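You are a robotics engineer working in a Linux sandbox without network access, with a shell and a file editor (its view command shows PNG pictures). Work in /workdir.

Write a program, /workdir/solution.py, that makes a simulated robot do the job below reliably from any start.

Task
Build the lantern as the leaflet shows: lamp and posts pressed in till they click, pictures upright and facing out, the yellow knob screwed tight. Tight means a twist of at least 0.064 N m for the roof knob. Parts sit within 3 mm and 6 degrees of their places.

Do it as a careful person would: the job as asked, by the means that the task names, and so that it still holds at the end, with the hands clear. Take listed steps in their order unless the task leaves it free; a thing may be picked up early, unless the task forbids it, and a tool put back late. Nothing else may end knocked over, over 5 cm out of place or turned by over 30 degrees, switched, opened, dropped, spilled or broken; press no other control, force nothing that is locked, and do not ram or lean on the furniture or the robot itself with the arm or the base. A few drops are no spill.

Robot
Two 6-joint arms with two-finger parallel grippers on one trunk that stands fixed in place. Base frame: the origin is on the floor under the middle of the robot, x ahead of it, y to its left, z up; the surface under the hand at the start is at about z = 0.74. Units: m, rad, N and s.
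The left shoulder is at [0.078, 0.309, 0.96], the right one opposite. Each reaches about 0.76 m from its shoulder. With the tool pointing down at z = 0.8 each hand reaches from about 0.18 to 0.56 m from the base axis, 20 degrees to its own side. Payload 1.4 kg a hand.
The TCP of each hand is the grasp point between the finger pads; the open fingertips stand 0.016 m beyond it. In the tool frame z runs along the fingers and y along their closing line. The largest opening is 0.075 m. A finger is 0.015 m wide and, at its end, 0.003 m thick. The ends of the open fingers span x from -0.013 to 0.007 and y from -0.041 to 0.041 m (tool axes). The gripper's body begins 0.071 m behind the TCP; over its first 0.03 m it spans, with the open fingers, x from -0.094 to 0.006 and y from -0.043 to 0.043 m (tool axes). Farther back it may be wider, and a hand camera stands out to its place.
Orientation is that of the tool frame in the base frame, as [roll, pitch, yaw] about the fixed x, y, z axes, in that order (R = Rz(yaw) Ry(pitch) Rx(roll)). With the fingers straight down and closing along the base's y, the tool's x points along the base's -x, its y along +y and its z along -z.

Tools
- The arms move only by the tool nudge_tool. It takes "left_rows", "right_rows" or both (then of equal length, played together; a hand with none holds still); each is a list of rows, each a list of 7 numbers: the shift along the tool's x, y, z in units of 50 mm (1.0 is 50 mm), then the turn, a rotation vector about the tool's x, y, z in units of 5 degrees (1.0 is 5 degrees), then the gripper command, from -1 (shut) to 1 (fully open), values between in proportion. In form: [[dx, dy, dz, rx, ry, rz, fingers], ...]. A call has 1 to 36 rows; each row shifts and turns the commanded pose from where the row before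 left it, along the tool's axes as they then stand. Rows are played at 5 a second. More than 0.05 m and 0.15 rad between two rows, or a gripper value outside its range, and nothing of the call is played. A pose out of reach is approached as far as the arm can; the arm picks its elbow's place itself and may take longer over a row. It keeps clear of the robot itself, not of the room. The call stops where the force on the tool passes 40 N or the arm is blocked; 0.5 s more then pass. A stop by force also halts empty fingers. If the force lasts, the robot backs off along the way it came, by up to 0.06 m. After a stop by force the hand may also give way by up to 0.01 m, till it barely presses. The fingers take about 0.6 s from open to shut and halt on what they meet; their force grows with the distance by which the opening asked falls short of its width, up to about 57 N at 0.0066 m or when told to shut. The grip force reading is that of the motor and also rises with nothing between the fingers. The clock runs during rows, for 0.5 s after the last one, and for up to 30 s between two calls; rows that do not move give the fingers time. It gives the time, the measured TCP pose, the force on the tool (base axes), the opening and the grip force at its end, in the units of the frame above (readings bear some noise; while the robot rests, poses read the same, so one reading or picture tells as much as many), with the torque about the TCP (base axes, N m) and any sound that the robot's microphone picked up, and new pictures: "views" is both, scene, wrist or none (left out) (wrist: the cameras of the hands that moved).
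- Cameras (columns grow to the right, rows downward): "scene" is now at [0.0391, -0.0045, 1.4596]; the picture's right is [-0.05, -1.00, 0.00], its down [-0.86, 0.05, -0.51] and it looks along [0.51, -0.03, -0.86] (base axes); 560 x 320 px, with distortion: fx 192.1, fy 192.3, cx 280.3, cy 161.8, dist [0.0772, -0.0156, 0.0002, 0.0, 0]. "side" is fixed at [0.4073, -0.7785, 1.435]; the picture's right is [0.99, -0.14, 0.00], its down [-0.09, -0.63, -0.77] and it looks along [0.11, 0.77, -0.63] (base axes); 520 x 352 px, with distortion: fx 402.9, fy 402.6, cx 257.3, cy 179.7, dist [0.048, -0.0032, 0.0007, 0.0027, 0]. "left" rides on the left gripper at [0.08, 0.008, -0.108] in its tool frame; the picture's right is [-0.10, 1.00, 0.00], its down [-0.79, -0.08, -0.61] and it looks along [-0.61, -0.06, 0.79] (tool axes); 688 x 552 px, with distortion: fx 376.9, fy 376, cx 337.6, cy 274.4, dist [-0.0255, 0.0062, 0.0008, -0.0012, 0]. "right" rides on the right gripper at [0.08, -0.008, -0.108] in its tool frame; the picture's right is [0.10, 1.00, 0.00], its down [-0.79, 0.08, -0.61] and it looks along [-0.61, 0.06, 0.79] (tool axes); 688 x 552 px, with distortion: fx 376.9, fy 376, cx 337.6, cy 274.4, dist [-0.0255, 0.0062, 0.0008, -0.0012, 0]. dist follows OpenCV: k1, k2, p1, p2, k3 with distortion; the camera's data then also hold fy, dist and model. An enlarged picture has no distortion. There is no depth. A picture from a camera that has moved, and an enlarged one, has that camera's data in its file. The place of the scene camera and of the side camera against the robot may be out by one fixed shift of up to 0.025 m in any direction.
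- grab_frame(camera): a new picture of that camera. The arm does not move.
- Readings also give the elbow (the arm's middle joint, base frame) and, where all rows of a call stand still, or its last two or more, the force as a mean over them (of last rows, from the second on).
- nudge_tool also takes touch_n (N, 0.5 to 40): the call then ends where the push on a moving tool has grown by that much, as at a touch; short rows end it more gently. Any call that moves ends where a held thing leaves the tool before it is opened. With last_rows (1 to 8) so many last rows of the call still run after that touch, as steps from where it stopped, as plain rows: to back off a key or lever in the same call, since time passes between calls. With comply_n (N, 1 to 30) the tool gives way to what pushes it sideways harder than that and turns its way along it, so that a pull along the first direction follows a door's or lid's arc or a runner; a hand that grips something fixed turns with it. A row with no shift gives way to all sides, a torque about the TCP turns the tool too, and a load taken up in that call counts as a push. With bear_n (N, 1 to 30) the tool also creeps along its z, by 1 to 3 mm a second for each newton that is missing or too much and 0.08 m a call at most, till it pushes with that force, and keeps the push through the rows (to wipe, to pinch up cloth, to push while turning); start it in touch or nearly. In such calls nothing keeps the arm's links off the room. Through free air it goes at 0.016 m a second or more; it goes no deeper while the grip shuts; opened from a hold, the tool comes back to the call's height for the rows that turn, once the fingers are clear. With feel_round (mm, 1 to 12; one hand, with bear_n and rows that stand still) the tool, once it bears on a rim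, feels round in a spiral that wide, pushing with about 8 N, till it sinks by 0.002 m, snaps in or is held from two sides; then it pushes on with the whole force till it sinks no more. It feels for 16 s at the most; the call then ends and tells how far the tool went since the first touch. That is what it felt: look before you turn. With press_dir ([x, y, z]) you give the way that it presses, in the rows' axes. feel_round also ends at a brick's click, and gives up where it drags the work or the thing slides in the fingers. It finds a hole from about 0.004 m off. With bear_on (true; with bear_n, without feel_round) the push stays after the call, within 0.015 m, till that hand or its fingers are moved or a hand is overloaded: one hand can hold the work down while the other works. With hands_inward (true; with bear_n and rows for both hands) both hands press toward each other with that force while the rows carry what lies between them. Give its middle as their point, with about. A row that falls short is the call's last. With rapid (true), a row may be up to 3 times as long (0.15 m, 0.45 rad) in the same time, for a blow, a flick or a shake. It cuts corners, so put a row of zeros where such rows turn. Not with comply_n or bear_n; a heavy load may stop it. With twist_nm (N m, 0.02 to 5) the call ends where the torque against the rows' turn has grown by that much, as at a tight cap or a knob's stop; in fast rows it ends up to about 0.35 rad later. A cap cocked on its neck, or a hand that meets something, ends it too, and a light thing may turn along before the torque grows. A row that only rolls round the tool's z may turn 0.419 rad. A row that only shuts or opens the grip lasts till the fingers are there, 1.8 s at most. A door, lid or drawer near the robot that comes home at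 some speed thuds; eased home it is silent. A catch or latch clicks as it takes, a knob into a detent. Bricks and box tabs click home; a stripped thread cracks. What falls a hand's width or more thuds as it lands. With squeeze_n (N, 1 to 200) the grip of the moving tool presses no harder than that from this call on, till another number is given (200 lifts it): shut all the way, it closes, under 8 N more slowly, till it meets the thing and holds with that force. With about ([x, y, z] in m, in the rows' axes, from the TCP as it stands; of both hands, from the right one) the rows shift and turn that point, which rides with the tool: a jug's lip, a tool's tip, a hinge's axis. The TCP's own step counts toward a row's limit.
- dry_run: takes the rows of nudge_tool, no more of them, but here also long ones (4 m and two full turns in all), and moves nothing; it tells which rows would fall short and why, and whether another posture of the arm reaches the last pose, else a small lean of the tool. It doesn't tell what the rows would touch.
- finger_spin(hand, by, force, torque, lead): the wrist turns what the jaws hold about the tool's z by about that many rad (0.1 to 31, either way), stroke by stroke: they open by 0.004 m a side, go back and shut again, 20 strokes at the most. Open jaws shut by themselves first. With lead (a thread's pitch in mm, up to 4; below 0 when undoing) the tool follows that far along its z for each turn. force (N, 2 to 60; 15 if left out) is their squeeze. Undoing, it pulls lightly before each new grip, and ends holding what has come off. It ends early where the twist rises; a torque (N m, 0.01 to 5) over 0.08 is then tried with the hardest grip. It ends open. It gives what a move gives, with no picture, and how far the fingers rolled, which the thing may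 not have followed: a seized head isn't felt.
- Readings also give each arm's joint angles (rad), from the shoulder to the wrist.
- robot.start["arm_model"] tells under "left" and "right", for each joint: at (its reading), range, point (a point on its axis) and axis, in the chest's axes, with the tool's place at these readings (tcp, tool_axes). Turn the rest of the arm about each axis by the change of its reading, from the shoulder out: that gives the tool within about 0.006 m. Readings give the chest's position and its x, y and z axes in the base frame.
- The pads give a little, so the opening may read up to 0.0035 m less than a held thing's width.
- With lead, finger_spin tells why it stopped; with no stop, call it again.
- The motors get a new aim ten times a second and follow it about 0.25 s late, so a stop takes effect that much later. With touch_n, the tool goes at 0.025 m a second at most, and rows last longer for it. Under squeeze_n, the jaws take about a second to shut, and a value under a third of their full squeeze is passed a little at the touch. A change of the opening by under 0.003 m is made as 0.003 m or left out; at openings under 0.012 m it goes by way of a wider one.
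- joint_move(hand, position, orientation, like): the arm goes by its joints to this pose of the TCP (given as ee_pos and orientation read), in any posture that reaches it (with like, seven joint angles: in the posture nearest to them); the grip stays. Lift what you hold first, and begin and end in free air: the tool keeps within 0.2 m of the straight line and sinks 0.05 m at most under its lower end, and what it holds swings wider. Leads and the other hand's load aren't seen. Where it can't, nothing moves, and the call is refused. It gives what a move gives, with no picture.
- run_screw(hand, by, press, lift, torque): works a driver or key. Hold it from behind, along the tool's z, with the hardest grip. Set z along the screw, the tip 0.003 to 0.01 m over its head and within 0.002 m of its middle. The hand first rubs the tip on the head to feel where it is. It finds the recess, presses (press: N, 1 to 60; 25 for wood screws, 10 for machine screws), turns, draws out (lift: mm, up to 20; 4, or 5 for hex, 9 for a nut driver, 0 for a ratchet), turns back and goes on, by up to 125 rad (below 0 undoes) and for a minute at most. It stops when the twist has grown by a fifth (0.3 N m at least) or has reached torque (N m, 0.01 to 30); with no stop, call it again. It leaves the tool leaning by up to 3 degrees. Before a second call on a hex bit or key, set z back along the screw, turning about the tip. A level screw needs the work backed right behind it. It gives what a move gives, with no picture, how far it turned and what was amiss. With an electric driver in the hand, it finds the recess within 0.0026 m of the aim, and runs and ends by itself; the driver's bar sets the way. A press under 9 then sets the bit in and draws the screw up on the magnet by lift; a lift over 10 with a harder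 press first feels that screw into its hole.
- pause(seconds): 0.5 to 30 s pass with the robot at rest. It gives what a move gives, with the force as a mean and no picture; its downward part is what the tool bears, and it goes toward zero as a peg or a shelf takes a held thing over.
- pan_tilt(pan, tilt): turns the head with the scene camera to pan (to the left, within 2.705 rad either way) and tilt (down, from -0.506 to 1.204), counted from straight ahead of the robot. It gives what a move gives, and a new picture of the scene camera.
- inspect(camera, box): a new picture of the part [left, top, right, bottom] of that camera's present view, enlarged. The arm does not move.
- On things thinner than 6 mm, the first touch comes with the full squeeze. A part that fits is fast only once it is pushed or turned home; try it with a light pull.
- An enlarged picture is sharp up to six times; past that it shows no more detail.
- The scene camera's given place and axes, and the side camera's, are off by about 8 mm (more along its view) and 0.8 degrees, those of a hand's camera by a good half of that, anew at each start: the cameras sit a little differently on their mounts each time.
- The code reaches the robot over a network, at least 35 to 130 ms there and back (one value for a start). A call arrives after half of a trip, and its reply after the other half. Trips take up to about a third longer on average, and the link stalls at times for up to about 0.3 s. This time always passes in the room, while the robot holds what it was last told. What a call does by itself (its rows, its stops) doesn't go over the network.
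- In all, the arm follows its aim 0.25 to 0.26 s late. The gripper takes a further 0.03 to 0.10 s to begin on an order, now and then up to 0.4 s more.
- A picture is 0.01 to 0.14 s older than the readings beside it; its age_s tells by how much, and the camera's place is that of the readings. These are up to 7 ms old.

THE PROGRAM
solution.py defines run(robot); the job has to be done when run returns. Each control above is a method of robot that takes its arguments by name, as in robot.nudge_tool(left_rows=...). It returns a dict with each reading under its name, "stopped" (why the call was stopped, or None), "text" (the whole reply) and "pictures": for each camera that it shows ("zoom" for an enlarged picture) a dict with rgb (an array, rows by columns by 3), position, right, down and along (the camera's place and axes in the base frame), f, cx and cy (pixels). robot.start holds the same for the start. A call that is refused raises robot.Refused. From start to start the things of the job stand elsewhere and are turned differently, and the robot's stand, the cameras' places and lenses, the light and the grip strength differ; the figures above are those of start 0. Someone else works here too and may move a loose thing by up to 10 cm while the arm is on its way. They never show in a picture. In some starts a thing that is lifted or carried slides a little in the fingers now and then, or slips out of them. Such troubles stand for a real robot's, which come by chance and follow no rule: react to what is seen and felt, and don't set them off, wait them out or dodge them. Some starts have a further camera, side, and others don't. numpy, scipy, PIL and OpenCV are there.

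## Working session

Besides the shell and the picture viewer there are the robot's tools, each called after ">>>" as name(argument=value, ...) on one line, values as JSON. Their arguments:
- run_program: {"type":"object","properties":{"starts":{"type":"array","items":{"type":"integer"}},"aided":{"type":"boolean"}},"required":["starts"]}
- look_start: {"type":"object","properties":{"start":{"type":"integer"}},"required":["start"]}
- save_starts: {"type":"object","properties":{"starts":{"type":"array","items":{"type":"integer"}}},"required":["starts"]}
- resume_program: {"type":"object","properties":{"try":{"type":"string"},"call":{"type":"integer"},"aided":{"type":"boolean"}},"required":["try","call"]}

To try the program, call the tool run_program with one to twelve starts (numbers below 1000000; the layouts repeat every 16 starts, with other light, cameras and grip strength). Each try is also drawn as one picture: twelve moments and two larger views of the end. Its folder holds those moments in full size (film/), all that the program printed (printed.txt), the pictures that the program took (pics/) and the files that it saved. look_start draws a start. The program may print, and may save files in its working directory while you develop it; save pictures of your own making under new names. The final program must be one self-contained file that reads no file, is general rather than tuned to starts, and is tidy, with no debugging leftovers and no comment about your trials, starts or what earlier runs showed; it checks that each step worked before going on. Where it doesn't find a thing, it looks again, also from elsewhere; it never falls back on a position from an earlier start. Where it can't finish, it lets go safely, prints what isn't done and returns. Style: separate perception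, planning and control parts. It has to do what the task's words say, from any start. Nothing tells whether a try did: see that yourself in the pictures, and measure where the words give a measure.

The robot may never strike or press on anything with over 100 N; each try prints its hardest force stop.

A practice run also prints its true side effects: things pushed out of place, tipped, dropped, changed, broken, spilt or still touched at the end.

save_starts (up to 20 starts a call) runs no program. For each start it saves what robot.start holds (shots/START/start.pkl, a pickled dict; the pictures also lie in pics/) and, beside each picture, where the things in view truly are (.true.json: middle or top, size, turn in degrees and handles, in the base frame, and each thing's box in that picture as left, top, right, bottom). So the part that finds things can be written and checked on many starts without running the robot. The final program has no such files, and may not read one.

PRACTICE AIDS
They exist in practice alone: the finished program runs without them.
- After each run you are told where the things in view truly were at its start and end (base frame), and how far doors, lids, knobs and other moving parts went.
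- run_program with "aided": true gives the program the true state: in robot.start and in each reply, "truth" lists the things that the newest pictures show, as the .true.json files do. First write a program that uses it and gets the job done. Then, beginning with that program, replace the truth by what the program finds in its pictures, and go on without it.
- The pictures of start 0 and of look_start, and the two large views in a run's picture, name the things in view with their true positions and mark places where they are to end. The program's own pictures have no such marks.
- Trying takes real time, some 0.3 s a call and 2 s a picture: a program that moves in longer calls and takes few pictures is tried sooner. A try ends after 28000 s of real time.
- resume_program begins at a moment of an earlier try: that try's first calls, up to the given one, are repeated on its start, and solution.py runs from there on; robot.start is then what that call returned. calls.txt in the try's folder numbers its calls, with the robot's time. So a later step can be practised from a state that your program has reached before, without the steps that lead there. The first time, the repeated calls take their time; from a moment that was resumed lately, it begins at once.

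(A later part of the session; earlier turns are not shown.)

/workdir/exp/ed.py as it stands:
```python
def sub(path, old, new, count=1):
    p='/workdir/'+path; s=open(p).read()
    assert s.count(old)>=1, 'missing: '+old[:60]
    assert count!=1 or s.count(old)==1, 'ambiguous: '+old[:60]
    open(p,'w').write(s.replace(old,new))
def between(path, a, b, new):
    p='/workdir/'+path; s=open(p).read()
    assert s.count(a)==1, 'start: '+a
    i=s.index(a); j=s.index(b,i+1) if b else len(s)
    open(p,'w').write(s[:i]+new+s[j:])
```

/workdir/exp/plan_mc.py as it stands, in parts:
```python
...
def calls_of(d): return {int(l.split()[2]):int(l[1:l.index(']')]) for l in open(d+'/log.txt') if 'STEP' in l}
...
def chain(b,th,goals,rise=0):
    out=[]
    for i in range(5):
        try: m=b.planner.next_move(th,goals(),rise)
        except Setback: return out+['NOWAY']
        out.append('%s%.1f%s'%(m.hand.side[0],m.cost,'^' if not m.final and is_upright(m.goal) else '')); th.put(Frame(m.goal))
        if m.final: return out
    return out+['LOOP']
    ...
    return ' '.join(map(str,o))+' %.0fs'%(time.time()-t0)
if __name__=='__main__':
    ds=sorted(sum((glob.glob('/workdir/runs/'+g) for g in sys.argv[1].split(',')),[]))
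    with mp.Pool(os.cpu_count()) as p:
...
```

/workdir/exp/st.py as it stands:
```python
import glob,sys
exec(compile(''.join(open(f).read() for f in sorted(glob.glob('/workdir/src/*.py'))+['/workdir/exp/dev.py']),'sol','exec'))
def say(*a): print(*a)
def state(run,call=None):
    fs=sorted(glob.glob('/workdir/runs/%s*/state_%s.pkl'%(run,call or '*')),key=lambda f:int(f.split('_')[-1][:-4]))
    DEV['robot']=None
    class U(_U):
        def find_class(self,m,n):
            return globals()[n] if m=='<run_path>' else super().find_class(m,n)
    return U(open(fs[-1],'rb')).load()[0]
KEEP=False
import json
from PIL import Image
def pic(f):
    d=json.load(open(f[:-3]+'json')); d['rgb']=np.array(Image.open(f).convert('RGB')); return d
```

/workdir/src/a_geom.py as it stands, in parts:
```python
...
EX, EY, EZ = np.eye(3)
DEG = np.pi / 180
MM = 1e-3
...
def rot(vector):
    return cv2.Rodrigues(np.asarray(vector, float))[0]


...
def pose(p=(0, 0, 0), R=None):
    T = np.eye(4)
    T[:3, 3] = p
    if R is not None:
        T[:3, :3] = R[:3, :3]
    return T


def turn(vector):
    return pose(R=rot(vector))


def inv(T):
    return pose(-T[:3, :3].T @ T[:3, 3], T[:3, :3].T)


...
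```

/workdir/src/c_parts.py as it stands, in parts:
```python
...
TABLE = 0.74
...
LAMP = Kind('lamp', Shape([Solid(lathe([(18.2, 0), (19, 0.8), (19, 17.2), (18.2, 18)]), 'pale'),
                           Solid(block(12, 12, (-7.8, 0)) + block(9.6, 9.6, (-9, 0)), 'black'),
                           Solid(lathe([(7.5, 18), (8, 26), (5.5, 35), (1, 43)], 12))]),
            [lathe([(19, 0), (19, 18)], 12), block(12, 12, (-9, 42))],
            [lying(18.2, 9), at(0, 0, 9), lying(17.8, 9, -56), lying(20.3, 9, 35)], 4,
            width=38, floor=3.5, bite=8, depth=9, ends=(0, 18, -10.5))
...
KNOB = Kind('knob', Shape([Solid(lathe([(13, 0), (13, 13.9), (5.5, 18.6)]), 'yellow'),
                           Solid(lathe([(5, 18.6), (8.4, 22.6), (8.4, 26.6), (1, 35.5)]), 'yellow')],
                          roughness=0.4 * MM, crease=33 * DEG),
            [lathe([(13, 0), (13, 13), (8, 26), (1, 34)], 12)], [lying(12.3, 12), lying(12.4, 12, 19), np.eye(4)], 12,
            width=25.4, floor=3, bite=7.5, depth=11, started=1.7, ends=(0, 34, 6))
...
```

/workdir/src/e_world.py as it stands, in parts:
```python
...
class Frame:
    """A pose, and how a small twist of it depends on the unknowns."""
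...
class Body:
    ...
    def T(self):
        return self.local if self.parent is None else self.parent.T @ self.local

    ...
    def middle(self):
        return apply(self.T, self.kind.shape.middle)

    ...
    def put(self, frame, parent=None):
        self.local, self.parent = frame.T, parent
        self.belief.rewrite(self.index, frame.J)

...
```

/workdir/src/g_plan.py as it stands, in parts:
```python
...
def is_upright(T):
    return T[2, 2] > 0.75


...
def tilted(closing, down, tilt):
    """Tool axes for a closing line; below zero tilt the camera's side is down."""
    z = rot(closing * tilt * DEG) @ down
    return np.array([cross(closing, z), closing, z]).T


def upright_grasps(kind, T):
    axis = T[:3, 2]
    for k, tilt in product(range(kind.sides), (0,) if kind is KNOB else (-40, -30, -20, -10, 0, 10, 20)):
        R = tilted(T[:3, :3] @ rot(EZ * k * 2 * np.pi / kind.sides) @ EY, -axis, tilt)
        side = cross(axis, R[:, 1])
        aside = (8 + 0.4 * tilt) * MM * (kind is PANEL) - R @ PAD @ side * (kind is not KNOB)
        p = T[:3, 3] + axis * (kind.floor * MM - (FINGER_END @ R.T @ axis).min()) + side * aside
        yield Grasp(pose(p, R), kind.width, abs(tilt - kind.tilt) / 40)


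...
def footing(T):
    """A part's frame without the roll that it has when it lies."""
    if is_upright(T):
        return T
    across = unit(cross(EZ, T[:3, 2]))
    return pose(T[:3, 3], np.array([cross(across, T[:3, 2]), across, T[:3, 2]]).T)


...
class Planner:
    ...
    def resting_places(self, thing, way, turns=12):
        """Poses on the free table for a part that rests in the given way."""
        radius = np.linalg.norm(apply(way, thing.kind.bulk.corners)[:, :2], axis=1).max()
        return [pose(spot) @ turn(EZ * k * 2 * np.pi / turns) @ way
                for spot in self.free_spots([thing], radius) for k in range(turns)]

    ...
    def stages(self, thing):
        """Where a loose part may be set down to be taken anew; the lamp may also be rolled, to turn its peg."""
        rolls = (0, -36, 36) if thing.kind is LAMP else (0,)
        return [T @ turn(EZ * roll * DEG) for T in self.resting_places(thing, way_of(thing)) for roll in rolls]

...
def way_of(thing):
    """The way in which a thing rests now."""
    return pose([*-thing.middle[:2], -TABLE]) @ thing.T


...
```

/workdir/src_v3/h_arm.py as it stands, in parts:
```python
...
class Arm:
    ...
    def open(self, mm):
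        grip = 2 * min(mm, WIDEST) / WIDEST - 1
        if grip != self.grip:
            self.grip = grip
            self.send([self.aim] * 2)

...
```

```bash
cd /workdir && cat src/e_world.py src/f_eyes.py
```

```text
# ---------------------------------------------------------------- perception: where everything is

UNKNOWNS = 186
SPOTS = np.array([[(x / 100, y / 100, TABLE) for y in range(-75, 76)] for x in range(12, 81)])


class Frame:
    """A pose, and how a small twist of it depends on the unknowns."""

    def __init__(self, T, J=None):
        self.T, self.J = T, np.zeros((6, UNKNOWNS)) if J is None else J

    def __matmul__(self, other):
        other = other if isinstance(other, Frame) else Frame(other)
        return Frame(self.T @ other.T, adjoint(inv(other.T)) @ self.J + other.J)

    def inverse(self):
        return Frame(inv(self.T), -adjoint(self.T) @ self.J)


class Belief:
    """One Kalman filter over the poses of all things and the errors of the arms and cameras."""

    def __init__(self):
        self.P = np.zeros((UNKNOWNS, UNKNOWNS))
        self.owners = []

    def enrol(self, owner, sigma):
        first = self.owners[-1].index.stop if self.owners else 0
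        owner.index = slice(first, first + len(sigma))
        self.owners.append(owner)
        self.loosen(owner.index, np.diag(sigma))

    def loosen(self, index, root):
        self.P[index, index] += root @ root.T

    def rewrite(self, index, J):
        """Makes some unknowns a linear function of all."""
        self.P[index] = J @ self.P
        self.P[:, index] = self.P @ J.T

    def covariance(self, frame):
        return frame.J @ self.P @ frame.J.T

    def surprise(self, H, residual, noise):
        return float(residual @ np.linalg.solve(H @ self.P @ H.T + noise, residual))

    def update(self, H, residual, noise):
        gain = np.linalg.solve(H @ self.P @ H.T + noise, H @ self.P).T
        keep = np.eye(UNKNOWNS) - gain @ H
        self.P = keep @ self.P @ keep.T + gain @ noise @ gain.T
        for owner in self.owners:
            owner.correct(gain[owner.index] @ residual)

    def pin(self, frame, target, sigma):
        """Takes in that a frame is known to stand at the target."""
        self.update(frame.J, twist(inv(frame.T) @ target), np.diag(sigma ** 2))


class Body:
    """Something rigid that stands in the room or rides on a parent."""

    def __init__(self, belief, local, sigma, parent=None, kind=None):
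        self.belief, self.local, self.parent, self.kind = belief, local, parent, kind
        self.known = self.clicked = self.fitted = False
        belief.enrol(self, sigma)

    def correct(self, step):
        self.local = self.local @ untwist(step)

    @property
    def T(self):
        return self.local if self.parent is None else self.parent.T @ self.local

    @property
    def middle(self):
        return apply(self.T, self.kind.shape.middle)

    def frame(self, seen_from=None):
        frame = Frame(self.local, np.eye(UNKNOWNS)[self.index])
        frame = frame if self.parent is None else self.parent.frame() @ frame
        return frame if seen_from is None else seen_from.frame().inverse() @ frame

    def put(self, frame, parent=None):
        self.local, self.parent = frame.T, parent
        self.belief.rewrite(self.index, frame.J)

    def attach(self, parent):
        self.put(self.frame(parent), parent)

    def loosen(self, sigma, axes):
        """Allows that it has moved by about sigma along and about the given axes."""
        self.belief.loosen(self.index, adjoint(inv(self.T) @ axes) * sigma)

    def rides_on(self, other):
        return self.parent is other or isinstance(self.parent, Body) and self.parent.rides_on(other)

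    def rest(self):
        """Takes in that it lies on the table in the nearest of its ways."""
        T = self.T
        way = min(self.kind.rests, key=lambda way: abs(tilt_of(way) - tilt_of(T)))
        on_side = tilt_of(way) > 0.2
        heading = T[:3, 2] if on_side else T[:3, 0]
        level = turn(EZ * angle_about(EZ, way[:3, 2 if on_side else 0], heading))
        pivot = apply(inv(way), way[2, 3] * EZ)
        grip = pose(pivot, rot(cross(EZ, T[:3, :3].T @ (level @ way)[:3, 2])).T @ T[:3, :3].T @ level[:3, :3])
        target = pose([*apply(T, pivot)[:2], TABLE + way[2, 3]], level)
        sigma = spread((500, 500, 0.5), (90, 2, 90)) if on_side else spread((500, 500, 0.2), (0.15, 0.15, 90))
        self.belief.pin(self.frame() @ grip, target, sigma)


class Hand:
    """Where a hand truly is, given its motors' angles: zero errors, sag, play, a wandering rest and bend by load."""

    OFFSET = np.array([20, 25, 25, 45, 35, 45]) * 1e-3
    SAG = np.array([0, 30, 40, 80, 80, 50]) * 1e-3
    PLAY = np.array([2.5, 1, 1, 3, 4, 4]) * 1e-3
    WANDER = np.array([1, 1, 1.5, 3, 3, 3]) * 1e-3
    FLEX = np.array([3, 8, 8, 10, 8, 5]) * 1e-3

    def __init__(self, belief, side, chain):
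        self.belief, self.side, self.chain = belief, side, chain
        self.foot = Body(belief, pose(chain.foot), spread(6, 1.2))
        self.errors = np.zeros((5, 6))
        belief.enrol(self, np.r_[self.OFFSET, self.SAG, self.PLAY, self.WANDER, np.zeros(6)])
        self.q, self.way, self.width, self.strain = chain.at, np.zeros(6), 0.075, 0
        self.T = self.forward(self.q)

    def correct(self, step):
        self.errors += step.reshape(5, 6)
        self.T = self.forward(self.q)

    def causes(self, q):
        T, points, axes = self.chain.links(q)
        levers = cross(axes.T, (apply(T, (-0.044, 0, -0.1)) - points).T)[2]
        return np.array([np.ones(6), levers, self.way, np.ones(6), np.ones(6)])

    def bend(self, q):
        return (self.causes(q) * self.errors).sum(0)

    def stance(self):
        return self.foot.T @ pose(-self.chain.foot)

    def forward(self, q):
        return self.stance() @ self.chain.forward(q + self.bend(q))

    def inverse(self, T):
        """Motor angles that truly put the tool at T, or None."""
        q = self.chain.inverse(inv(self.stance()) @ T)
        return None if q is None else q - self.bend(q - self.errors[0])

    def jacobian(self, point):
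        """How a point of the tool truly moves, and how the tool turns, with each joint."""
        q = self.q + self.bend(self.q)
        return np.kron(np.eye(2), self.foot.T[:3, :3]) @ self.chain.jacobian(q, apply(self.chain.forward(q), point))

    def frame(self):
        causes = self.causes(self.q)
        q = self.q + self.bend(self.q)
        T = self.chain.forward(q)
        slopes = np.kron(np.eye(2), T[:3, :3].T) @ self.chain.jacobian(q)
        J = np.zeros((6, UNKNOWNS))
        J[:, self.index] = np.tile(slopes, 5) * causes.ravel()
        return self.foot.frame() @ Frame(pose(-self.chain.foot) @ T, J)

    def fade(self, row, keep, sigma):
        """Keeps only a share of one row of errors; the rest is unknown anew."""
        index = slice(self.index.start + 6 * row, self.index.start + 6 * row + 6)
        self.errors[row] *= keep
        self.belief.rewrite(index, (np.eye(UNKNOWNS)[index].T * keep).T)
        self.belief.loosen(index, np.diag(sigma * np.sqrt(1 - keep ** 2)))

    def bear(self, strain):
        """Allows for the arm's bend: strain runs from 0 when it is free and empty to 1 when it presses."""
        if strain != self.strain or strain == 1:
            self.fade(4, 0.7 * (strain == self.strain), self.FLEX * strain)
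        self.strain = strain

    def arrive(self, q, way, width):
        travel = abs(q - self.q).max()
        change = (travel / 0.4 + 0.01) * (travel > 0.0015) + 0.15 * abs(way - self.way) ** 2
        self.fade(3, np.exp(-change), self.WANDER)
        self.q, self.way, self.width = q, way, width
        self.T = self.forward(q)

    def limbs(self, q):
        """Poses of the tool and of the arm's three long links."""
        T, points, axes = self.chain.links(q + self.errors[0] + self.errors[3])
        along = unit(np.diff(points[1:5], axis=0))
        links = [pose(p, np.array([cross(axes[1], z), axes[1], z]).T) for p, z in zip(points[1:4], along)]
        return self.forward(q), [self.stance() @ link for link in links]

    def pieces(self, q):
        T, links = self.limbs(q)
        return [(fingers(round(self.width / MM)), T), (PALM, T), (CAMERA_MOUNT, T)] + list(zip(LINKS, links))


class World:
    """The hands, the cameras and the things of the job."""

    def __init__(self, start):
        self.belief = Belief()
        chest = pose(start['chest position'], np.array(start['chest axes']).T)
        self.hands = {side: Hand(self.belief, side, Chain(start['arm_model'][side], chest))
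                      for side in ('left', 'right')}
        self.cameras = {}
        self.elbow_room = np.zeros(SPOTS.shape[:2])
        self.things, self.mishaps = [], []
        self.leaflet, self.base, self.roof, self.post_rack, self.panel_rack, self.stand, self.lamp, self.knob = map(
            self.add, (LEAFLET, BASE, ROOF, POST_RACK, PANEL_RACK, STAND, LAMP, KNOB))
        self.loose = self.base, self.roof, self.lamp, self.knob
        self.posts, self.panels = self.fill(self.post_rack, POST), self.fill(self.panel_rack, PANEL)

    def add(self, kind):
        self.things.append(Body(self.belief, np.eye(4), np.zeros(6), kind=kind))
        return self.things[-1]

    def fill(self, rack, kind):
        parts = [self.add(kind) for _ in rack.kind.slots]
        for part, slot in zip(parts, rack.kind.slots):
            part.put(Frame(slot), rack)
            part.loosen(spread((0.5, 0.5, 0.3), 1), part.T)
            part.known = True
        return parts

    def known(self):
        return [thing for thing in self.things if thing.known and getattr(thing.parent, 'known', True)]

    def held_by(self, hand):
        return next((thing for thing in self.things if thing.parent is hand), None)

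    def with_riders(self, carrier):
        return [thing for thing in self.known() if thing is carrier or thing.rides_on(carrier)]

    def jostle(self, mm, degrees):
        """Allows that the base has slid on the table."""
        self.base.loosen(spread((mm, mm, 0), (0, 0, degrees)), self.base.T)

    def release(self, part):
        """Notes that a part is out of the hand; returns it, or the base if that hung from it."""
        lowest = self.base if self.base.parent is part else part
        lowest.attach(None)
        if lowest is not part:
            part.attach(lowest)
        return lowest


# ---------------------------------------------------------------- perception: finding and measuring things

class Sighting:
    """A fit as a measurement of a thing's frame in a camera, for the Kalman filter."""

    def __init__(self, fit, shape):
        self.fit = fit
        middle = apply(fit.pose, shape.middle)
        ray = pose(middle, rot(unit(cross(EZ, middle)) * np.arccos(unit(middle)[2])))
        far = norm(middle) / MM
        floor = adjoint(inv(fit.pose) @ ray) * spread(0.05 + np.array([3e-4, 3e-4, 1.2e-3]) * far, 0.12)
        values, vectors = np.linalg.eigh(fit.information)
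        firm = values > 1e-9 * values.max()
        self.rows = (vectors * np.sqrt(abs(values))).T[firm]
        self.rest = -(vectors.T @ fit.slope)[firm] / np.sqrt(values[firm])
        self.noise = np.eye(firm.sum()) + self.rows @ floor @ floor.T @ self.rows.T

    def terms(self, frame):
        return self.rows @ frame.J, self.rest - self.rows @ twist(inv(self.fit.pose) @ frame.T), self.noise


class Eyes:
    """Takes pictures and brings what they show into the world's belief."""

    def __init__(self, robot, world):
        self.robot, self.world, self.belief = robot, world, world.belief
        self.lenses = {}
        self.table = None

    def picture(self, camera):
        self.lenses[camera] = View(camera, self.robot.grab_frame(camera=camera)['pictures'][camera])
        return self.lenses[camera]

    def close_up(self, camera, points, margin):
        """An enlarged picture of these points, or None if they are out of sight."""
        lens = self.lenses[camera]
        local = apply(inv(self.world.cameras[camera].T), points)
        local = np.vstack([local - (margin, margin, 0), local + (margin, margin, 0)])
        pixels = lens.project(local)
        if local[:, 2].min() < 0.01 or not lens.holds(pixels).any():
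            return None
        low, high = np.clip(pixels.min(0), 0, lens.size), np.clip(pixels.max(0), 0, lens.size)
        finest = max(1 / 6, lens.f / local[:, 2].mean() / 7000)
        size = lens.size * np.clip(((high - low) / lens.size).max(), finest, 1)
        corner = np.clip((low + high - size) / 2, 0, lens.size - size)
        if size[0] > 0.85 * lens.size[0]:
            return self.picture(camera)
        box = np.r_[corner, corner + size].astype(int).tolist()
        return View(camera, self.robot.inspect(camera=camera, box=box)['pictures']['zoom'])

    def look(self, camera, things, margin=8 * MM):
        """Measures these things in one enlarged picture; tells for each whether it was seen."""
        corners = np.vstack([apply(thing.T, thing.kind.bulk.corners) for thing in things])
        view = self.close_up(camera, corners, margin)
        return [view and self.measure(view, thing) for thing in things]

    def covers(self, view, thing):
        """What may hide a thing: shapes, their poses in the camera and a margin."""
        back = inv(self.world.cameras[view.camera].T)
        covers = [(other.kind.shape, back @ other.T, 0.5 * MM) for other in self.world.known() if other is not thing]
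        for side, hand in self.world.hands.items():
            own = side == view.camera
            covers += [(shape, back @ T, (1.2 if own else 4) * MM)
                       for shape, T in hand.pieces(hand.q)[:2 if own else None]]
        return covers

    def fit(self, view, shape, guess, covariance, covers):
        """The best fit near a guess, searching as far as its covariance allows."""
        middle = apply(guess, shape.middle)
        scale = view.f / max(middle[2], 0.05)
        lever = adjoint(pose(-middle) @ guess)[:2]
        doubt = 3 * np.sqrt(np.linalg.eigvalsh(lever @ covariance @ lever.T).max())
        swing = 2 * shape.radius * np.sqrt(min(covariance[3, 3], covariance[4, 4]) + 1e-4)
        loose = covariance + np.diag(spread(1, 1) ** 2)
        covers = [cover for cover in covers if in_line(shape, guess, *cover[:2], doubt + swing)]
        starts = [guess]
        if doubt > 3 * MM:
            starts.insert(0, slide(view, shape, [guess], min(doubt * scale, 220), covers)[1])
        reach = np.clip((min(doubt, 3 * MM) + min(swing, 3 * MM)) * scale, 4, 28)
        refine = partial(Fit, view, shape, guess, loose, covers=covers)
        fits = [refine(reach, start=start) for start in starts]
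        fits += [refine(min(reach, 9), start=fit.pose) for fit in fits if fit.share < 0.9]
        if max(fit.share for fit in fits) < 0.75:
            scatter = np.random.default_rng(0).multivariate_normal(np.zeros(6), covariance, 16)
            fits += [refine(5, start=guess @ untwist(step * k / 10)) for k, step in enumerate(scatter)]
        best = max(fits, key=lambda fit: fit.score)
        starts = [pose(unit(best.pose[:3, 3]) * step * MM) @ best.pose for step in (-2.5, 2.5)]
        if covariance[5, 5] > (20 * DEG) ** 2:
            starts += [best.pose @ turn(EZ * roll * DEG) for roll in range(-45, 45, 9)]
        fits = [refine(4.5, start=start) for start in starts]
        return max(fits + [best], key=lambda fit: fit.score + 3 * (fit is best))

    def take(self, sighting, frame, gate=45):
        """Puts a sighting of frame() into the belief unless it contradicts it."""
        H, residual, noise = sighting.terms(frame())
        if self.belief.surprise(H, residual, noise) > gate:
            return False
        for blur in (400, 20):
            if residual @ np.linalg.solve(noise, residual) > 10 * blur:
                self.belief.update(H, residual, noise * blur)
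                H, residual, noise = sighting.terms(frame())
        self.belief.update(H, residual, noise)
        return True

    def measure(self, view, thing, share=0.55):
        """Refines a thing's place from a picture; False if it is not there, None if that can't be told."""
        camera, shape = self.world.cameras[view.camera], thing.kind.shape
        seen = thing.frame(camera)
        corners = apply(seen.T, shape.corners)
        if corners[:, 2].min() < 0.01 or view.holds(view.project(corners)).mean() < 0.3:
            return None
        fit = self.fit(view, shape, seen.T, self.belief.covariance(seen), self.covers(view, thing))
        if fit.share < share or fit.count < 25:
            return None if fit.match.outline.sum() < 0.5 * shape.visible_edges(seen.T)[1].sum() else False
        sighting = Sighting(fit, shape)
        if self.take(sighting, lambda: thing.frame(camera)):
            return True
        if fit.share < 0.8:
            return False
        thing.loosen(spread(2, 2), pose(thing.middle))
        return self.take(sighting, lambda: thing.frame(camera))

    def mount_head(self):
        """Turns the head to the table and finds the table's outline; returns the picture."""
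        view = self.lenses['scene'] = View('scene', self.robot.pan_tilt(pan=0.0, tilt=1.0)['pictures']['scene'])
        if 'scene' not in self.world.cameras:
            self.world.cameras['scene'] = Body(self.belief, view.pose, spread(16, 0.8))
        wood = cv2.morphologyEx(self.wooden(view).astype(np.uint8), cv2.MORPH_OPEN, np.ones((5, 5)))
        self.table = ConvexHull(SPOTS[wood > 0][:, :2]).equations
        return view

    def inset(self, spots):
        """How far within the table's edge these spots are."""
        return -(spots[..., :2] @ self.table[:, :2].T + self.table[:, 2]).max(-1)

    def wooden(self, view):
        """Which of the spots show bare wood to the head camera."""
        pixels = view.project(apply(inv(self.world.cameras['scene'].T), SPOTS))
        return view.holds(pixels) & (likeness(view.colours(pixels), 'wood') > 0.4)

    def mount_wrist(self, side):
        """Finds how a camera sits on its hand from the outline of the open fingers."""
        hand, view = self.world.hands[side], self.picture(side)
        if side not in self.world.cameras:
            self.world.cameras[side] = Body(self.belief, inv(hand.chain.forward(hand.q)) @ view.pose,
                                            spread(4.5, 0.4), hand)
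        camera, shape = self.world.cameras[side], fingers(round(hand.width / MM))
        seen = camera.frame(hand).inverse()
        fit = self.fit(view, shape, seen.T, self.belief.covariance(seen), [(PALM, seen.T, 6 * MM)])
        return fit.share > 0.7 and self.take(Sighting(fit, shape), lambda: camera.frame(hand).inverse())

    def patches(self, view, kind, covers):
        """Spots on the table that show a kind's paint and belong to nothing else."""
        cell = 3 * MM
        x, y = np.mgrid[0.15:0.85:cell, -0.66:0.66:cell]
        spots = np.dstack([x, y, np.full(x.shape, TABLE + apply(kind.rests[0], kind.shape.middle)[2])])
        local = apply(inv(self.world.cameras[view.camera].T), spots)
        pixels = view.project(local)
        paint = np.max([likeness(view.colours(pixels), paint) for paint in kind.paints], axis=0) * view.holds(pixels)
        painted = paint > 0.3
        for shape, T, grow in covers:
            painted[painted] = ~shape.hides(T, 1.5 * local[painted], grow + 2 * MM)
        narrow, wide = (cv2.GaussianBlur((paint * painted).astype(np.float32), (0, 0), size * kind.shape.radius / cell)
                        for size in (0.35, 0.9))
        score = (narrow - wide) * (self.inset(spots) > 0.015)
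        found = []
        while len(found) < 6 and score.max() > 0.03:
            peak = np.unravel_index(score.argmax(), score.shape)
            found.append(spots[peak])
            score[np.hypot(x - x[peak], y - y[peak]) < 1.2 * kind.shape.radius] = 0
        return found

    def guesses(self, view, kind, spot, step):
        """Poses in the camera of a thing that rests at a spot, for each of its ways and turns."""
        back = inv(self.world.cameras[view.camera].T)
        return [back @ pose([*spot[:2], TABLE]) @ turn(EZ * yaw * DEG) @ way for way in kind.rests
                for yaw in np.arange(0, 360 / (1 if tilt_of(way) > 0.2 else kind.sides), step)
                if kind is not LEAFLET or np.cos(yaw * DEG) > 0.5]

    def candidates(self, view, kind, covers):
        """Rough poses in the camera at which a kind's outline shows, the likeliest first."""
        rough = []
        for spot in self.patches(view, kind, covers):
            guesses = self.guesses(view, kind, spot, 10 if kind.shape.radius > 0.06 else 30)
            reach = (0.8 * kind.shape.radius + 3 * MM) * view.f / guesses[0][2, 3]
            rough.append(slide(view, kind.shape, guesses, reach, covers))
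        return [T for _, T in sorted(rough, key=lambda item: -item[0])]

    def find(self, view, thing):
        """Searches a picture for a thing that rests anywhere on the table."""
        riders = [(other.kind, inv(thing.T) @ other.T) for other in self.world.things
                  if other.known and other.rides_on(thing)]
        kind, thing.known = laden(thing.kind, riders, yaw_of(thing.T)) if riders else thing.kind, False
        camera, shape = self.world.cameras[view.camera], kind.shape
        covers = self.covers(view, thing)
        fits = []
        for T in self.candidates(view, kind, covers)[:3]:
            spot = apply(camera.T @ T, shape.middle)
            close = self.close_up(view.camera, apply(camera.T @ T, shape.corners), 15 * MM + 0.15 * shape.radius)
            if close is not None:
                fits.append(self.best_rest(close, kind, spot, covers))
                if fits[-1].merit > 0.7:
                    break
        fit = max(fits, key=lambda fit: fit.merit, default=None)
        if fit is None or fit.merit < 0.58:
            return False
        before = thing.T
        thing.put(camera.frame() @ fit.pose)
        thing.loosen(spread(30, 15), pose(thing.middle))
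        self.take(Sighting(fit, shape), lambda: thing.frame(camera))
        thing.rest()
        if tilt_of(thing.T) < 0.2:
            turned = yaw_of(thing.T) - yaw_of(before)
            thing.put(thing.frame() @ turn(EZ * (wrap(turned, 2 * np.pi / kind.sides) - turned)))
        elif kind is LAMP:
            self.reverse_lamp(view.camera, thing)
        thing.known = True
        return True

    def best_rest(self, view, kind, spot, covers):
        """The best fit among all the ways a thing can rest at a spot."""
        camera, shape = self.world.cameras[view.camera], kind.shape
        guesses = self.guesses(view, kind, spot, 6 if shape.radius > 0.06 else 15)
        scale = view.f / guesses[0][2, 3]
        covers = [cover for cover in covers if in_line(shape, guesses[0], *cover[:2], 0.03)]
        slid = sorted((slide(view, shape, [guess], (10 * MM + 0.15 * shape.radius) * scale, covers)
                       for guess in guesses), key=lambda item: -item[0])
        fits = []
        for _, T in slid[:4]:
            seen = camera.frame().inverse() @ (camera.T @ T)
            level = adjoint(inv(camera.T @ T) @ pose(spot)) * spread((4, 4, 2), (2, 2, 8))
            covariance = self.belief.covariance(seen) + level @ level.T + np.diag(spread(0, (0, 0, 10)) ** 2)
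            fit = Fit(view, shape, T, covariance, np.clip(0.12 * shape.radius * scale, 5, 14), covers)
            fits.append(Fit(view, shape, T, covariance, 5, covers, fit.pose))
        return max(fits, key=lambda fit: fit.merit)

    def find_pictures(self, panels):
        """Turns each panel's frame so that its y points out of the face that bears the picture."""
        view = self.close_up('scene', [panel.middle for panel in panels], 70 * MM)
        face = np.array([(x, 0, z) for x in range(-26, 27, 2) for z in range(24, 80, 2)]) * MM
        for panel in panels:
            seen = panel.frame(self.world.cameras['scene']).T
            colours = view.colours(view.project(apply(seen, face)))
            printed = np.mean(abs(colours / np.median(colours + 1, axis=0) - 1).max(1) > 0.2) > 0.1
            if printed != (inv(seen)[1, 3] > 0):
                panel.put(panel.frame(panel.parent) @ QUARTERS[2], panel.parent)

    def reverse_lamp(self, camera, lamp):
        """Turns a lying lamp's frame end for end if the black peg shows at its other end; tells whether it did."""
        view = abs(lamp.T[2, 2]) < 0.2 and self.close_up(camera, [lamp.middle], 45 * MM)
        if not view:
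            return False
        body, peg = LAMP.shape.solids[:2]
        flip = pose(2 * body.middle) @ turn(EY * np.pi)
        seen, blackness = lamp.frame(self.world.cameras[camera]).T, []
        for T in (seen, seen @ flip):
            points = apply(T, 0.8 * Shape([peg]).skin(2 * MM) + 0.2 * peg.middle)
            for shape, place, grow in self.covers(view, lamp) + [(Shape([body]), T, 0.5 * MM)]:
                points = points[~shape.hides(place, points, grow) & view.holds(view.project(points))]
            blackness.append(len(points) and np.sum(likeness(view.colours(view.project(points)), 'black') - 0.6))
        if blackness[1] > blackness[0]:
            lamp.put(lamp.frame() @ flip)
        return blackness[1] > blackness[0]

    def in_sight(self, camera, T, points, margin):
        """Which points a camera at T has in its picture, and which of them no thing hides."""
        local, lens = apply(inv(T), points), self.lenses[camera]
        inside = lens.holds(lens.project(local), 10)
        if camera != 'scene':
            inside &= local[:, 1] < -0.15 * local[:, 2]
        clear = inside.copy()
        for thing in self.world.known():
            clear[clear] = ~thing.kind.bulk.hides(inv(T) @ thing.T, local[clear], margin)
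        return inside, clear

    def map_table(self, view):
        """Notes for each spot how far it is from the table's edge and from anything foreign."""
        inside, clear = self.in_sight('scene', self.world.cameras['scene'].T, SPOTS.reshape(-1, 3), 12 * MM)
        table = (inside & (self.wooden(view).ravel() | ~clear)).reshape(SPOTS.shape[:2]).astype(np.uint8)
        self.world.elbow_room = cv2.distanceTransform(cv2.medianBlur(table, 3), cv2.DIST_L2, 5) * 0.01
```

```bash
cd /workdir && cat > exp/slope.py <<'EOF'
exec(open('/workdir/exp/plan_mc.py').read().split("def job")[0])
def setup(run,step,name,xy,yaw,k,roll=0):
    d='/workdir/runs/'+run; b=state(run,calls_of(d)[step]); w=b.world; th=getattr(w,name)
    th.put(Frame(pose([xy[0]*MM,xy[1]*MM,TABLE])@turn(EZ*yaw*DEG)@th.kind.rests[k]@turn(EZ*roll*DEG))); return b,w,th
def job(a):
    b,w,th=setup(*a); pl=b.planner; t0=time.time()
    if th.kind is KNOB: o=chain(b,w.knob,lambda:pl.resting_places(w.knob,np.eye(4)))
    else: o=chain(b,w.lamp,lambda:[w.base.T@s for s in LAMP.spins],9*MM)
    return '%s %s %.0fs'%(a,o,time.time()-t0)
if __name__=='__main__':
    J=[('041_start39',14,'knob',(549,201),y,1) for y in (15,100,190,280)]
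    J+=[('041_start51',3,'lamp',(325,152),y,3,r) for y,r in ((77,0),(170,20),(260,40),(350,10))]
    J+=[('041_start59',3,'lamp',(411,-278),y,2) for y in (-83,7,97,187)]
    J+=[('041_start51',3,'lamp',(325,152),y,2) for y in (-83,7,97,187)]
    with mp.Pool(2) as p:
        for r in p.imap(job,J): print(r,flush=True)
EOF
python exp/slope.py; cat exp/dev.py | head -120
```

```text
('041_start39', 14, 'knob', (549, 201), 15, 1) ['NOWAY'] 7s
('041_start39', 14, 'knob', (549, 201), 100, 1) ['NOWAY'] 7s
('041_start39', 14, 'knob', (549, 201), 190, 1) ['NOWAY'] 9s
('041_start39', 14, 'knob', (549, 201), 280, 1) ['NOWAY'] 7s
('041_start51', 3, 'lamp', (325, 152), 77, 3, 0) ['NOWAY'] 6s
('041_start51', 3, 'lamp', (325, 152), 170, 3, 20) ['NOWAY'] 6s
('041_start51', 3, 'lamp', (325, 152), 260, 3, 40) ['NOWAY'] 6s
('041_start51', 3, 'lamp', (325, 152), 350, 3, 10) ['NOWAY'] 5s
('041_start59', 3, 'lamp', (411, -278), -83, 2) ['NOWAY'] 31s
('041_start59', 3, 'lamp', (411, -278), 7, 2) ['NOWAY'] 29s
('041_start59', 3, 'lamp', (411, -278), 97, 2) ['NOWAY'] 28s
('041_start59', 3, 'lamp', (411, -278), 187, 2) ['r0.9'] 0s
('041_start51', 3, 'lamp', (325, 152), -83, 2) ['l1.0'] 0s
('041_start51', 3, 'lamp', (325, 152), 7, 2) ['l1.8'] 0s
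('041_start51', 3, 'lamp', (325, 152), 97, 2) ['l0.7'] 0s
('041_start51', 3, 'lamp', (325, 152), 187, 2) ['l1.3'] 0s


# ================================================================ DEV
import pickle, time, traceback, os
np.set_printoptions(precision=1, suppress=True, linewidth=220)
DEV = dict(n=0, calls=0, truth={}, t0=time.time(), t=0)
def say(*a):
    with open('log.txt', 'a') as f: print('[%d]' % DEV['calls'], *a, file=f)
def _draw(view, m, T):
    im = view.rgb.copy()
    if len(m.local):
        e, _ = m.errors(T)
        for p, w, ee in zip(view.project(apply(T, m.local)), m.weight, e):
            c = (0, 255, 0) if w > 0 and abs(ee) < 1.2 else (255, 0, 255) if w > 0 else (0, 80, 255)
            if abs(p).max() < 5000: cv2.circle(im, tuple((p * 16).round().astype(int).tolist()), 14, c, -1, cv2.LINE_AA, 4)
    return im
def _save(tag, view, fit, extra):
    DEV['n'] += 1
    name = 'v%03d_%s_%s' % (DEV['n'], view.camera, tag.replace(' ', ''))
    cv2.imwrite(name + '.jpg', _draw(view, fit.match, fit.pose)[:, :, ::-1], [1, 85])
    DEV.setdefault('fits', {})[DEV['n']] = dict(tag=tag, camera=view.camera, f=view.f, centre=view.centre, pose=view.pose, shot=view.shot, result=fit.pose, **extra)
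    return name[:4]
def _names(covers):
    names = {id(v.shape): k + '.shape' for k, v in globals().items() if isinstance(v, Kind)}
    names.update({id(PALM): 'PALM', id(CAMERA_MOUNT): 'CAMERA_MOUNT'}); names.update({id(l): 'LINKS[%d]' % i for i, l in enumerate(LINKS)})
    return [(names.get(id(s)) or 'fingers(%d)' % round(2 * (s.corners[:, 1].max() / MM - FINGER_SECTIONS[-1][3])), T, g) for s, T, g in covers]
def hook(cls, name):
    def deco(f):
        old = getattr(cls, name)
        setattr(cls, name, lambda *a, **k: f(old, *a, **k))
    return deco
@hook(View, '__init__')
def _(old, self, camera, picture):
    old(self, camera, picture); self.shot = DEV['shot'] = DEV.get('shot', 0) + 1
    if KEEP: DEV.setdefault('shots', {})[self.shot] = cv2.imencode('.jpg', self.rgb, [1, 97, cv2.IMWRITE_JPEG_SAMPLING_FACTOR, cv2.IMWRITE_JPEG_SAMPLING_FACTOR_444])[1].tobytes()
@hook(Eyes, 'fit')
def _(old, self, view, shape, guess, covariance, covers):
    f = old(self, view, shape, guess, covariance, covers); DEV['fit'] = (f, dict(guess=guess, cov=covariance, covers=_names(covers))); return f
@hook(Belief, 'surprise')
def _(old, *a):
    s = old(*a); DEV.setdefault('su', []).append(round(s)); return s
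@hook(Eyes, 'measure')
def _(old, self, view, thing, *a, **k):
    DEV['fit'] = None; DEV['su'] = []; C = self.world.cameras[view.camera].T
    ok = old(self, view, thing, *a, **k)
    if DEV['fit']:
        f, ex = DEV['fit']; d = twist(inv(ex['guess']) @ f.pose); R = (C @ f.pose)[:3, :3]
        say('   ', _save(thing.kind.name, view, f, ex), view.camera, thing.kind.name, 'ok' if ok else 'NOT SEEN', '%.2f/%d' % (f.share, f.count), DEV['su'], R @ d[:3] / MM, R @ d[3:] / DEG)
    return ok
@hook(Eyes, 'mount_wrist')
def _(old, self, side):
    DEV['su'] = []; ok = old(self, side); f, ex = DEV['fit']
    say('   ', _save('fingers', f.match.view, f, ex), 'mount', side, ok, '%.2f' % f.share, DEV['su']); return ok
@hook(Eyes, 'best_rest')
def _(old, self, view, kind, spot, covers):
    f = old(self, view, kind, spot, covers); T = self.world.cameras[view.camera].T
    say('   ', _save('find' + kind.name, view, f, dict(spot=spot, cam=T, covers=_names(covers))), 'find', view.camera, kind.name, '%.2f/%d' % (f.share, f.count), apply(T @ f.pose, kind.shape.middle) / MM, 'yaw %.0f tilt %.0f' % (yaw_of(T @ f.pose) / DEG, tilt_of(T @ f.pose) / DEG))
    return f
@hook(Arm, 'glide')
def _(old, self, postures, *a, **k):
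    try: return old(self, postures, *a, **k)
    finally:
        point = DEV.get('point', PAD); T = self.hand.forward(postures[-1]); DEV.setdefault('tries', []).append((apply(self.hand.T, point) - apply(T, point)) / MM)
        if VERBOSE: say('      glide', len(postures), DEV['tries'][-1], 'dq', ((self.hand.q - postures[-1]) * 1e3).round().astype(int), 'lag', (self.lag() * 1e3).round().astype(int))
@hook(Arm, 'push')
def _(old, self, force, point, *a, **k):
    T = self.hand.T; r = old(self, force, point, *a, **k)
    say('      push', force, (apply(self.hand.T, point) - apply(T, point)) / MM)
    return r
VERBOSE = False
@hook(Arm, 'settle')
def _(old, self, T, tolerance, point=PAD, *a, **k):
    DEV['point'] = point; DEV['tries'] = []; r = old(self, T, tolerance, point, *a, **k); DEV['point'] = PAD
    if DEV['tries']: say('    settle', np.linalg.norm(np.array(DEV['tries'])[:, :2], axis=1), (apply(self.hand.T, point) - apply(T, point)) / MM, rotvec(self.hand.T @ inv(T)) / DEG)
    return r
@hook(Planner, 'next_move')
def _(old, self, thing, *a, **k):
    t = time.time(); m = old(self, thing, *a, **k); g = m.grasp.tool
    say('  PLAN %s from %s %s w%.0f c=%.1f tilt %.0f yaw %.0f -> %s %s %.1fs' % (thing.kind.name, thing.middle / MM, m.hand.side, m.grasp.width, m.cost, angle_about(g[:3, 1], -EZ, g[:3, 2]) / DEG, np.arctan2(-g[0, 1], g[1, 1]) / DEG, m.goal[:3, 3] / MM, '' if m.final else 'STAGE', time.time() - t))
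    return m
@hook(Setback, '__init__')
def _(old, self, *a): old(self, *a); say('  SETBACK', a[0][:80])
@hook(Builder, 'watch')
def _(old, self, arm, fitting):
    old(self, arm, fitting); say('  watch', twist(fitting.miss()) / spread(1, 1), 'aside %.1f' % (fitting.aside() / MM))
@hook(Builder, 'check_hold')
def _(old, self, arm, part, *o):
    L = part.local; r = old(self, arm, part, *o); d = twist(part.local @ inv(L)) / spread(1, 1)
    if abs(d).max() > 1.5 or not o: say('  hold', 'w %.1f' % (arm.hand.width / MM), d, r)
    return r
@hook(Builder, 'leave')
def _(old, self, fitting):
    try: old(self, fitting)
    finally: say('  left', fitting.part.known, fitting.part.clicked, twist(fitting.miss()) / spread(1, 1))
@hook(Arm, 'close')
def _(old, self, *a):
    r = old(self, *a); k = self.world.knob; say('  closed %.1f' % r, k.local[:3, 3] / MM if k.parent is self.world.roof else ''); return r
@hook(Arm, 'wring')
def _(old, self, *a):
    q = self.hand.q[5]; r = old(self, *a); say('  wring %.2f moved %.0f mrad' % (r, 1e3 * (self.hand.q[5] - q))); return r
@hook(Planner, 'stroke')
def _(old, self, *a):
    r = old(self, *a); say('  stroke', len(r)); return r
@hook(Builder, 'search')
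def _(old, self, thing):
    say('  SEARCH', thing.kind.name); return old(self, thing)
class Spy:
    def __init__(self, robot): DEV['robot'] = robot
    def __reduce__(self): return (str, ('robot',))
    def __getattr__(self, name):
        robot = DEV['robot']; f = getattr(robot, name)
        if name in ('start', 'Refused'): return f
        def call(**k):
            DEV['calls'] += 1
            try: r = f(**k)
            except robot.Refused as e: say('REFUSED', name, e); raise
            DEV['t'] = r.get('t', DEV['t']); DEV['last'] = r
            if name not in ('inspect', 'grab_frame', 'pan_tilt'):
                odd = [l for l in r['text'].split('\n') if l.split(':')[0] not in robot.start and 'allow' not in l and 'mean' not in l and 'queeze' not in l and 'stops so far' not in l]
                if odd or r['stopped']: say('    >>', name, [l[:150] for l in odd])
```

```bash
cd /workdir && python - <<'EOF'
exec(open('/workdir/exp/ed.py').read())
sub('src/g_plan.py','''        rolls = (0, -36, 36) if thing.kind is LAMP else (0,)
        return [T @ turn(EZ * roll * DEG) for T in self.resting_places(thing, way_of(thing)) for roll in rolls]''','''        rolls = (0, -36, 36) if thing.kind is LAMP and not is_upright(thing.T) else (0,)
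        return [T @ turn(EZ * roll * DEG) for T in self.resting_places(thing, way_of(thing)) for roll in rolls]''')
sub('src/g_plan.py','''    """The way in which a thing rests now."""
    return pose([*-thing.middle[:2], -TABLE]) @ thing.T''','''    """The way in which a thing rests now; if it lies on its side, with its axis level."""
    if is_upright(thing.T):
        return pose([*-thing.middle[:2], -TABLE]) @ thing.T
    return thing.kind.rests[0] @ inv(footing(thing.T)) @ thing.T''')
sub('src/g_plan.py','''    axis = T[:3, 2]
    for k, tilt in product(range(kind.sides), (0,) if kind is KNOB else (-40, -30, -20, -10, 0, 10, 20)):
        R = tilted(T[:3, :3] @ rot(EZ * k * 2 * np.pi / kind.sides) @ EY, -axis, tilt)''','''    axis, sides = T[:3, 2], 12 if kind is LAMP else kind.sides
    for k, tilt in product(range(sides), (0,) if kind is KNOB else (-40, -30, -20, -10, 0, 10, 20)):
        R = tilted(T[:3, :3] @ rot(EZ * k * 2 * np.pi / sides) @ EY, -axis, tilt)''')
EOF
python - <<'EOF'
exec(open('/workdir/exp/st.py').read())
print(footing(LAMP.rests[0])-LAMP.rests[0])
EOF
python exp/slope.py; python mont.py 2 700 runs/041_start59/v044* runs/041_start59/v045* runs/041_start51/v043* runs/041_start51/v044*
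```

```text
[[0. 0. 0. 0.]
 [0. 0. 0. 0.]
 [0. 0. 0. 0.]
 [0. 0. 0. 0.]]
('041_start39', 14, 'knob', (549, 201), 15, 1) ['l2.2', 'l0.8'] 5s
('041_start39', 14, 'knob', (549, 201), 100, 1) ['l2.0', 'l0.8'] 6s
('041_start39', 14, 'knob', (549, 201), 190, 1) ['l1.9', 'l0.8'] 5s
('041_start39', 14, 'knob', (549, 201), 280, 1) ['l2.1', 'l0.8'] 7s
('041_start51', 3, 'lamp', (325, 152), 77, 3, 0) ['l2.3', 'l1.4'] 3s
('041_start51', 3, 'lamp', (325, 152), 170, 3, 20) ['l2.5', 'l1.4'] 3s
('041_start51', 3, 'lamp', (325, 152), 260, 3, 40) ['r2.2', 'r1.4'] 3s
('041_start51', 3, 'lamp', (325, 152), 350, 3, 10) ['l2.8', 'r1.6'] 3s
('041_start59', 3, 'lamp', (411, -278), -83, 2) ['NOWAY'] 28s
('041_start59', 3, 'lamp', (411, -278), 7, 2) ['NOWAY'] 28s
('041_start59', 3, 'lamp', (411, -278), 97, 2) ['r1.5'] 0s
('041_start59', 3, 'lamp', (411, -278), 187, 2) ['r0.9'] 0s
('041_start51', 3, 'lamp', (325, 152), -83, 2) ['l1.0'] 0s
('041_start51', 3, 'lamp', (325, 152), 7, 2) ['l1.6'] 0s
('041_start51', 3, 'lamp', (325, 152), 97, 2) ['l0.7'] 0s
('041_start51', 3, 'lamp', (325, 152), 187, 2) ['l1.3'] 0s
```

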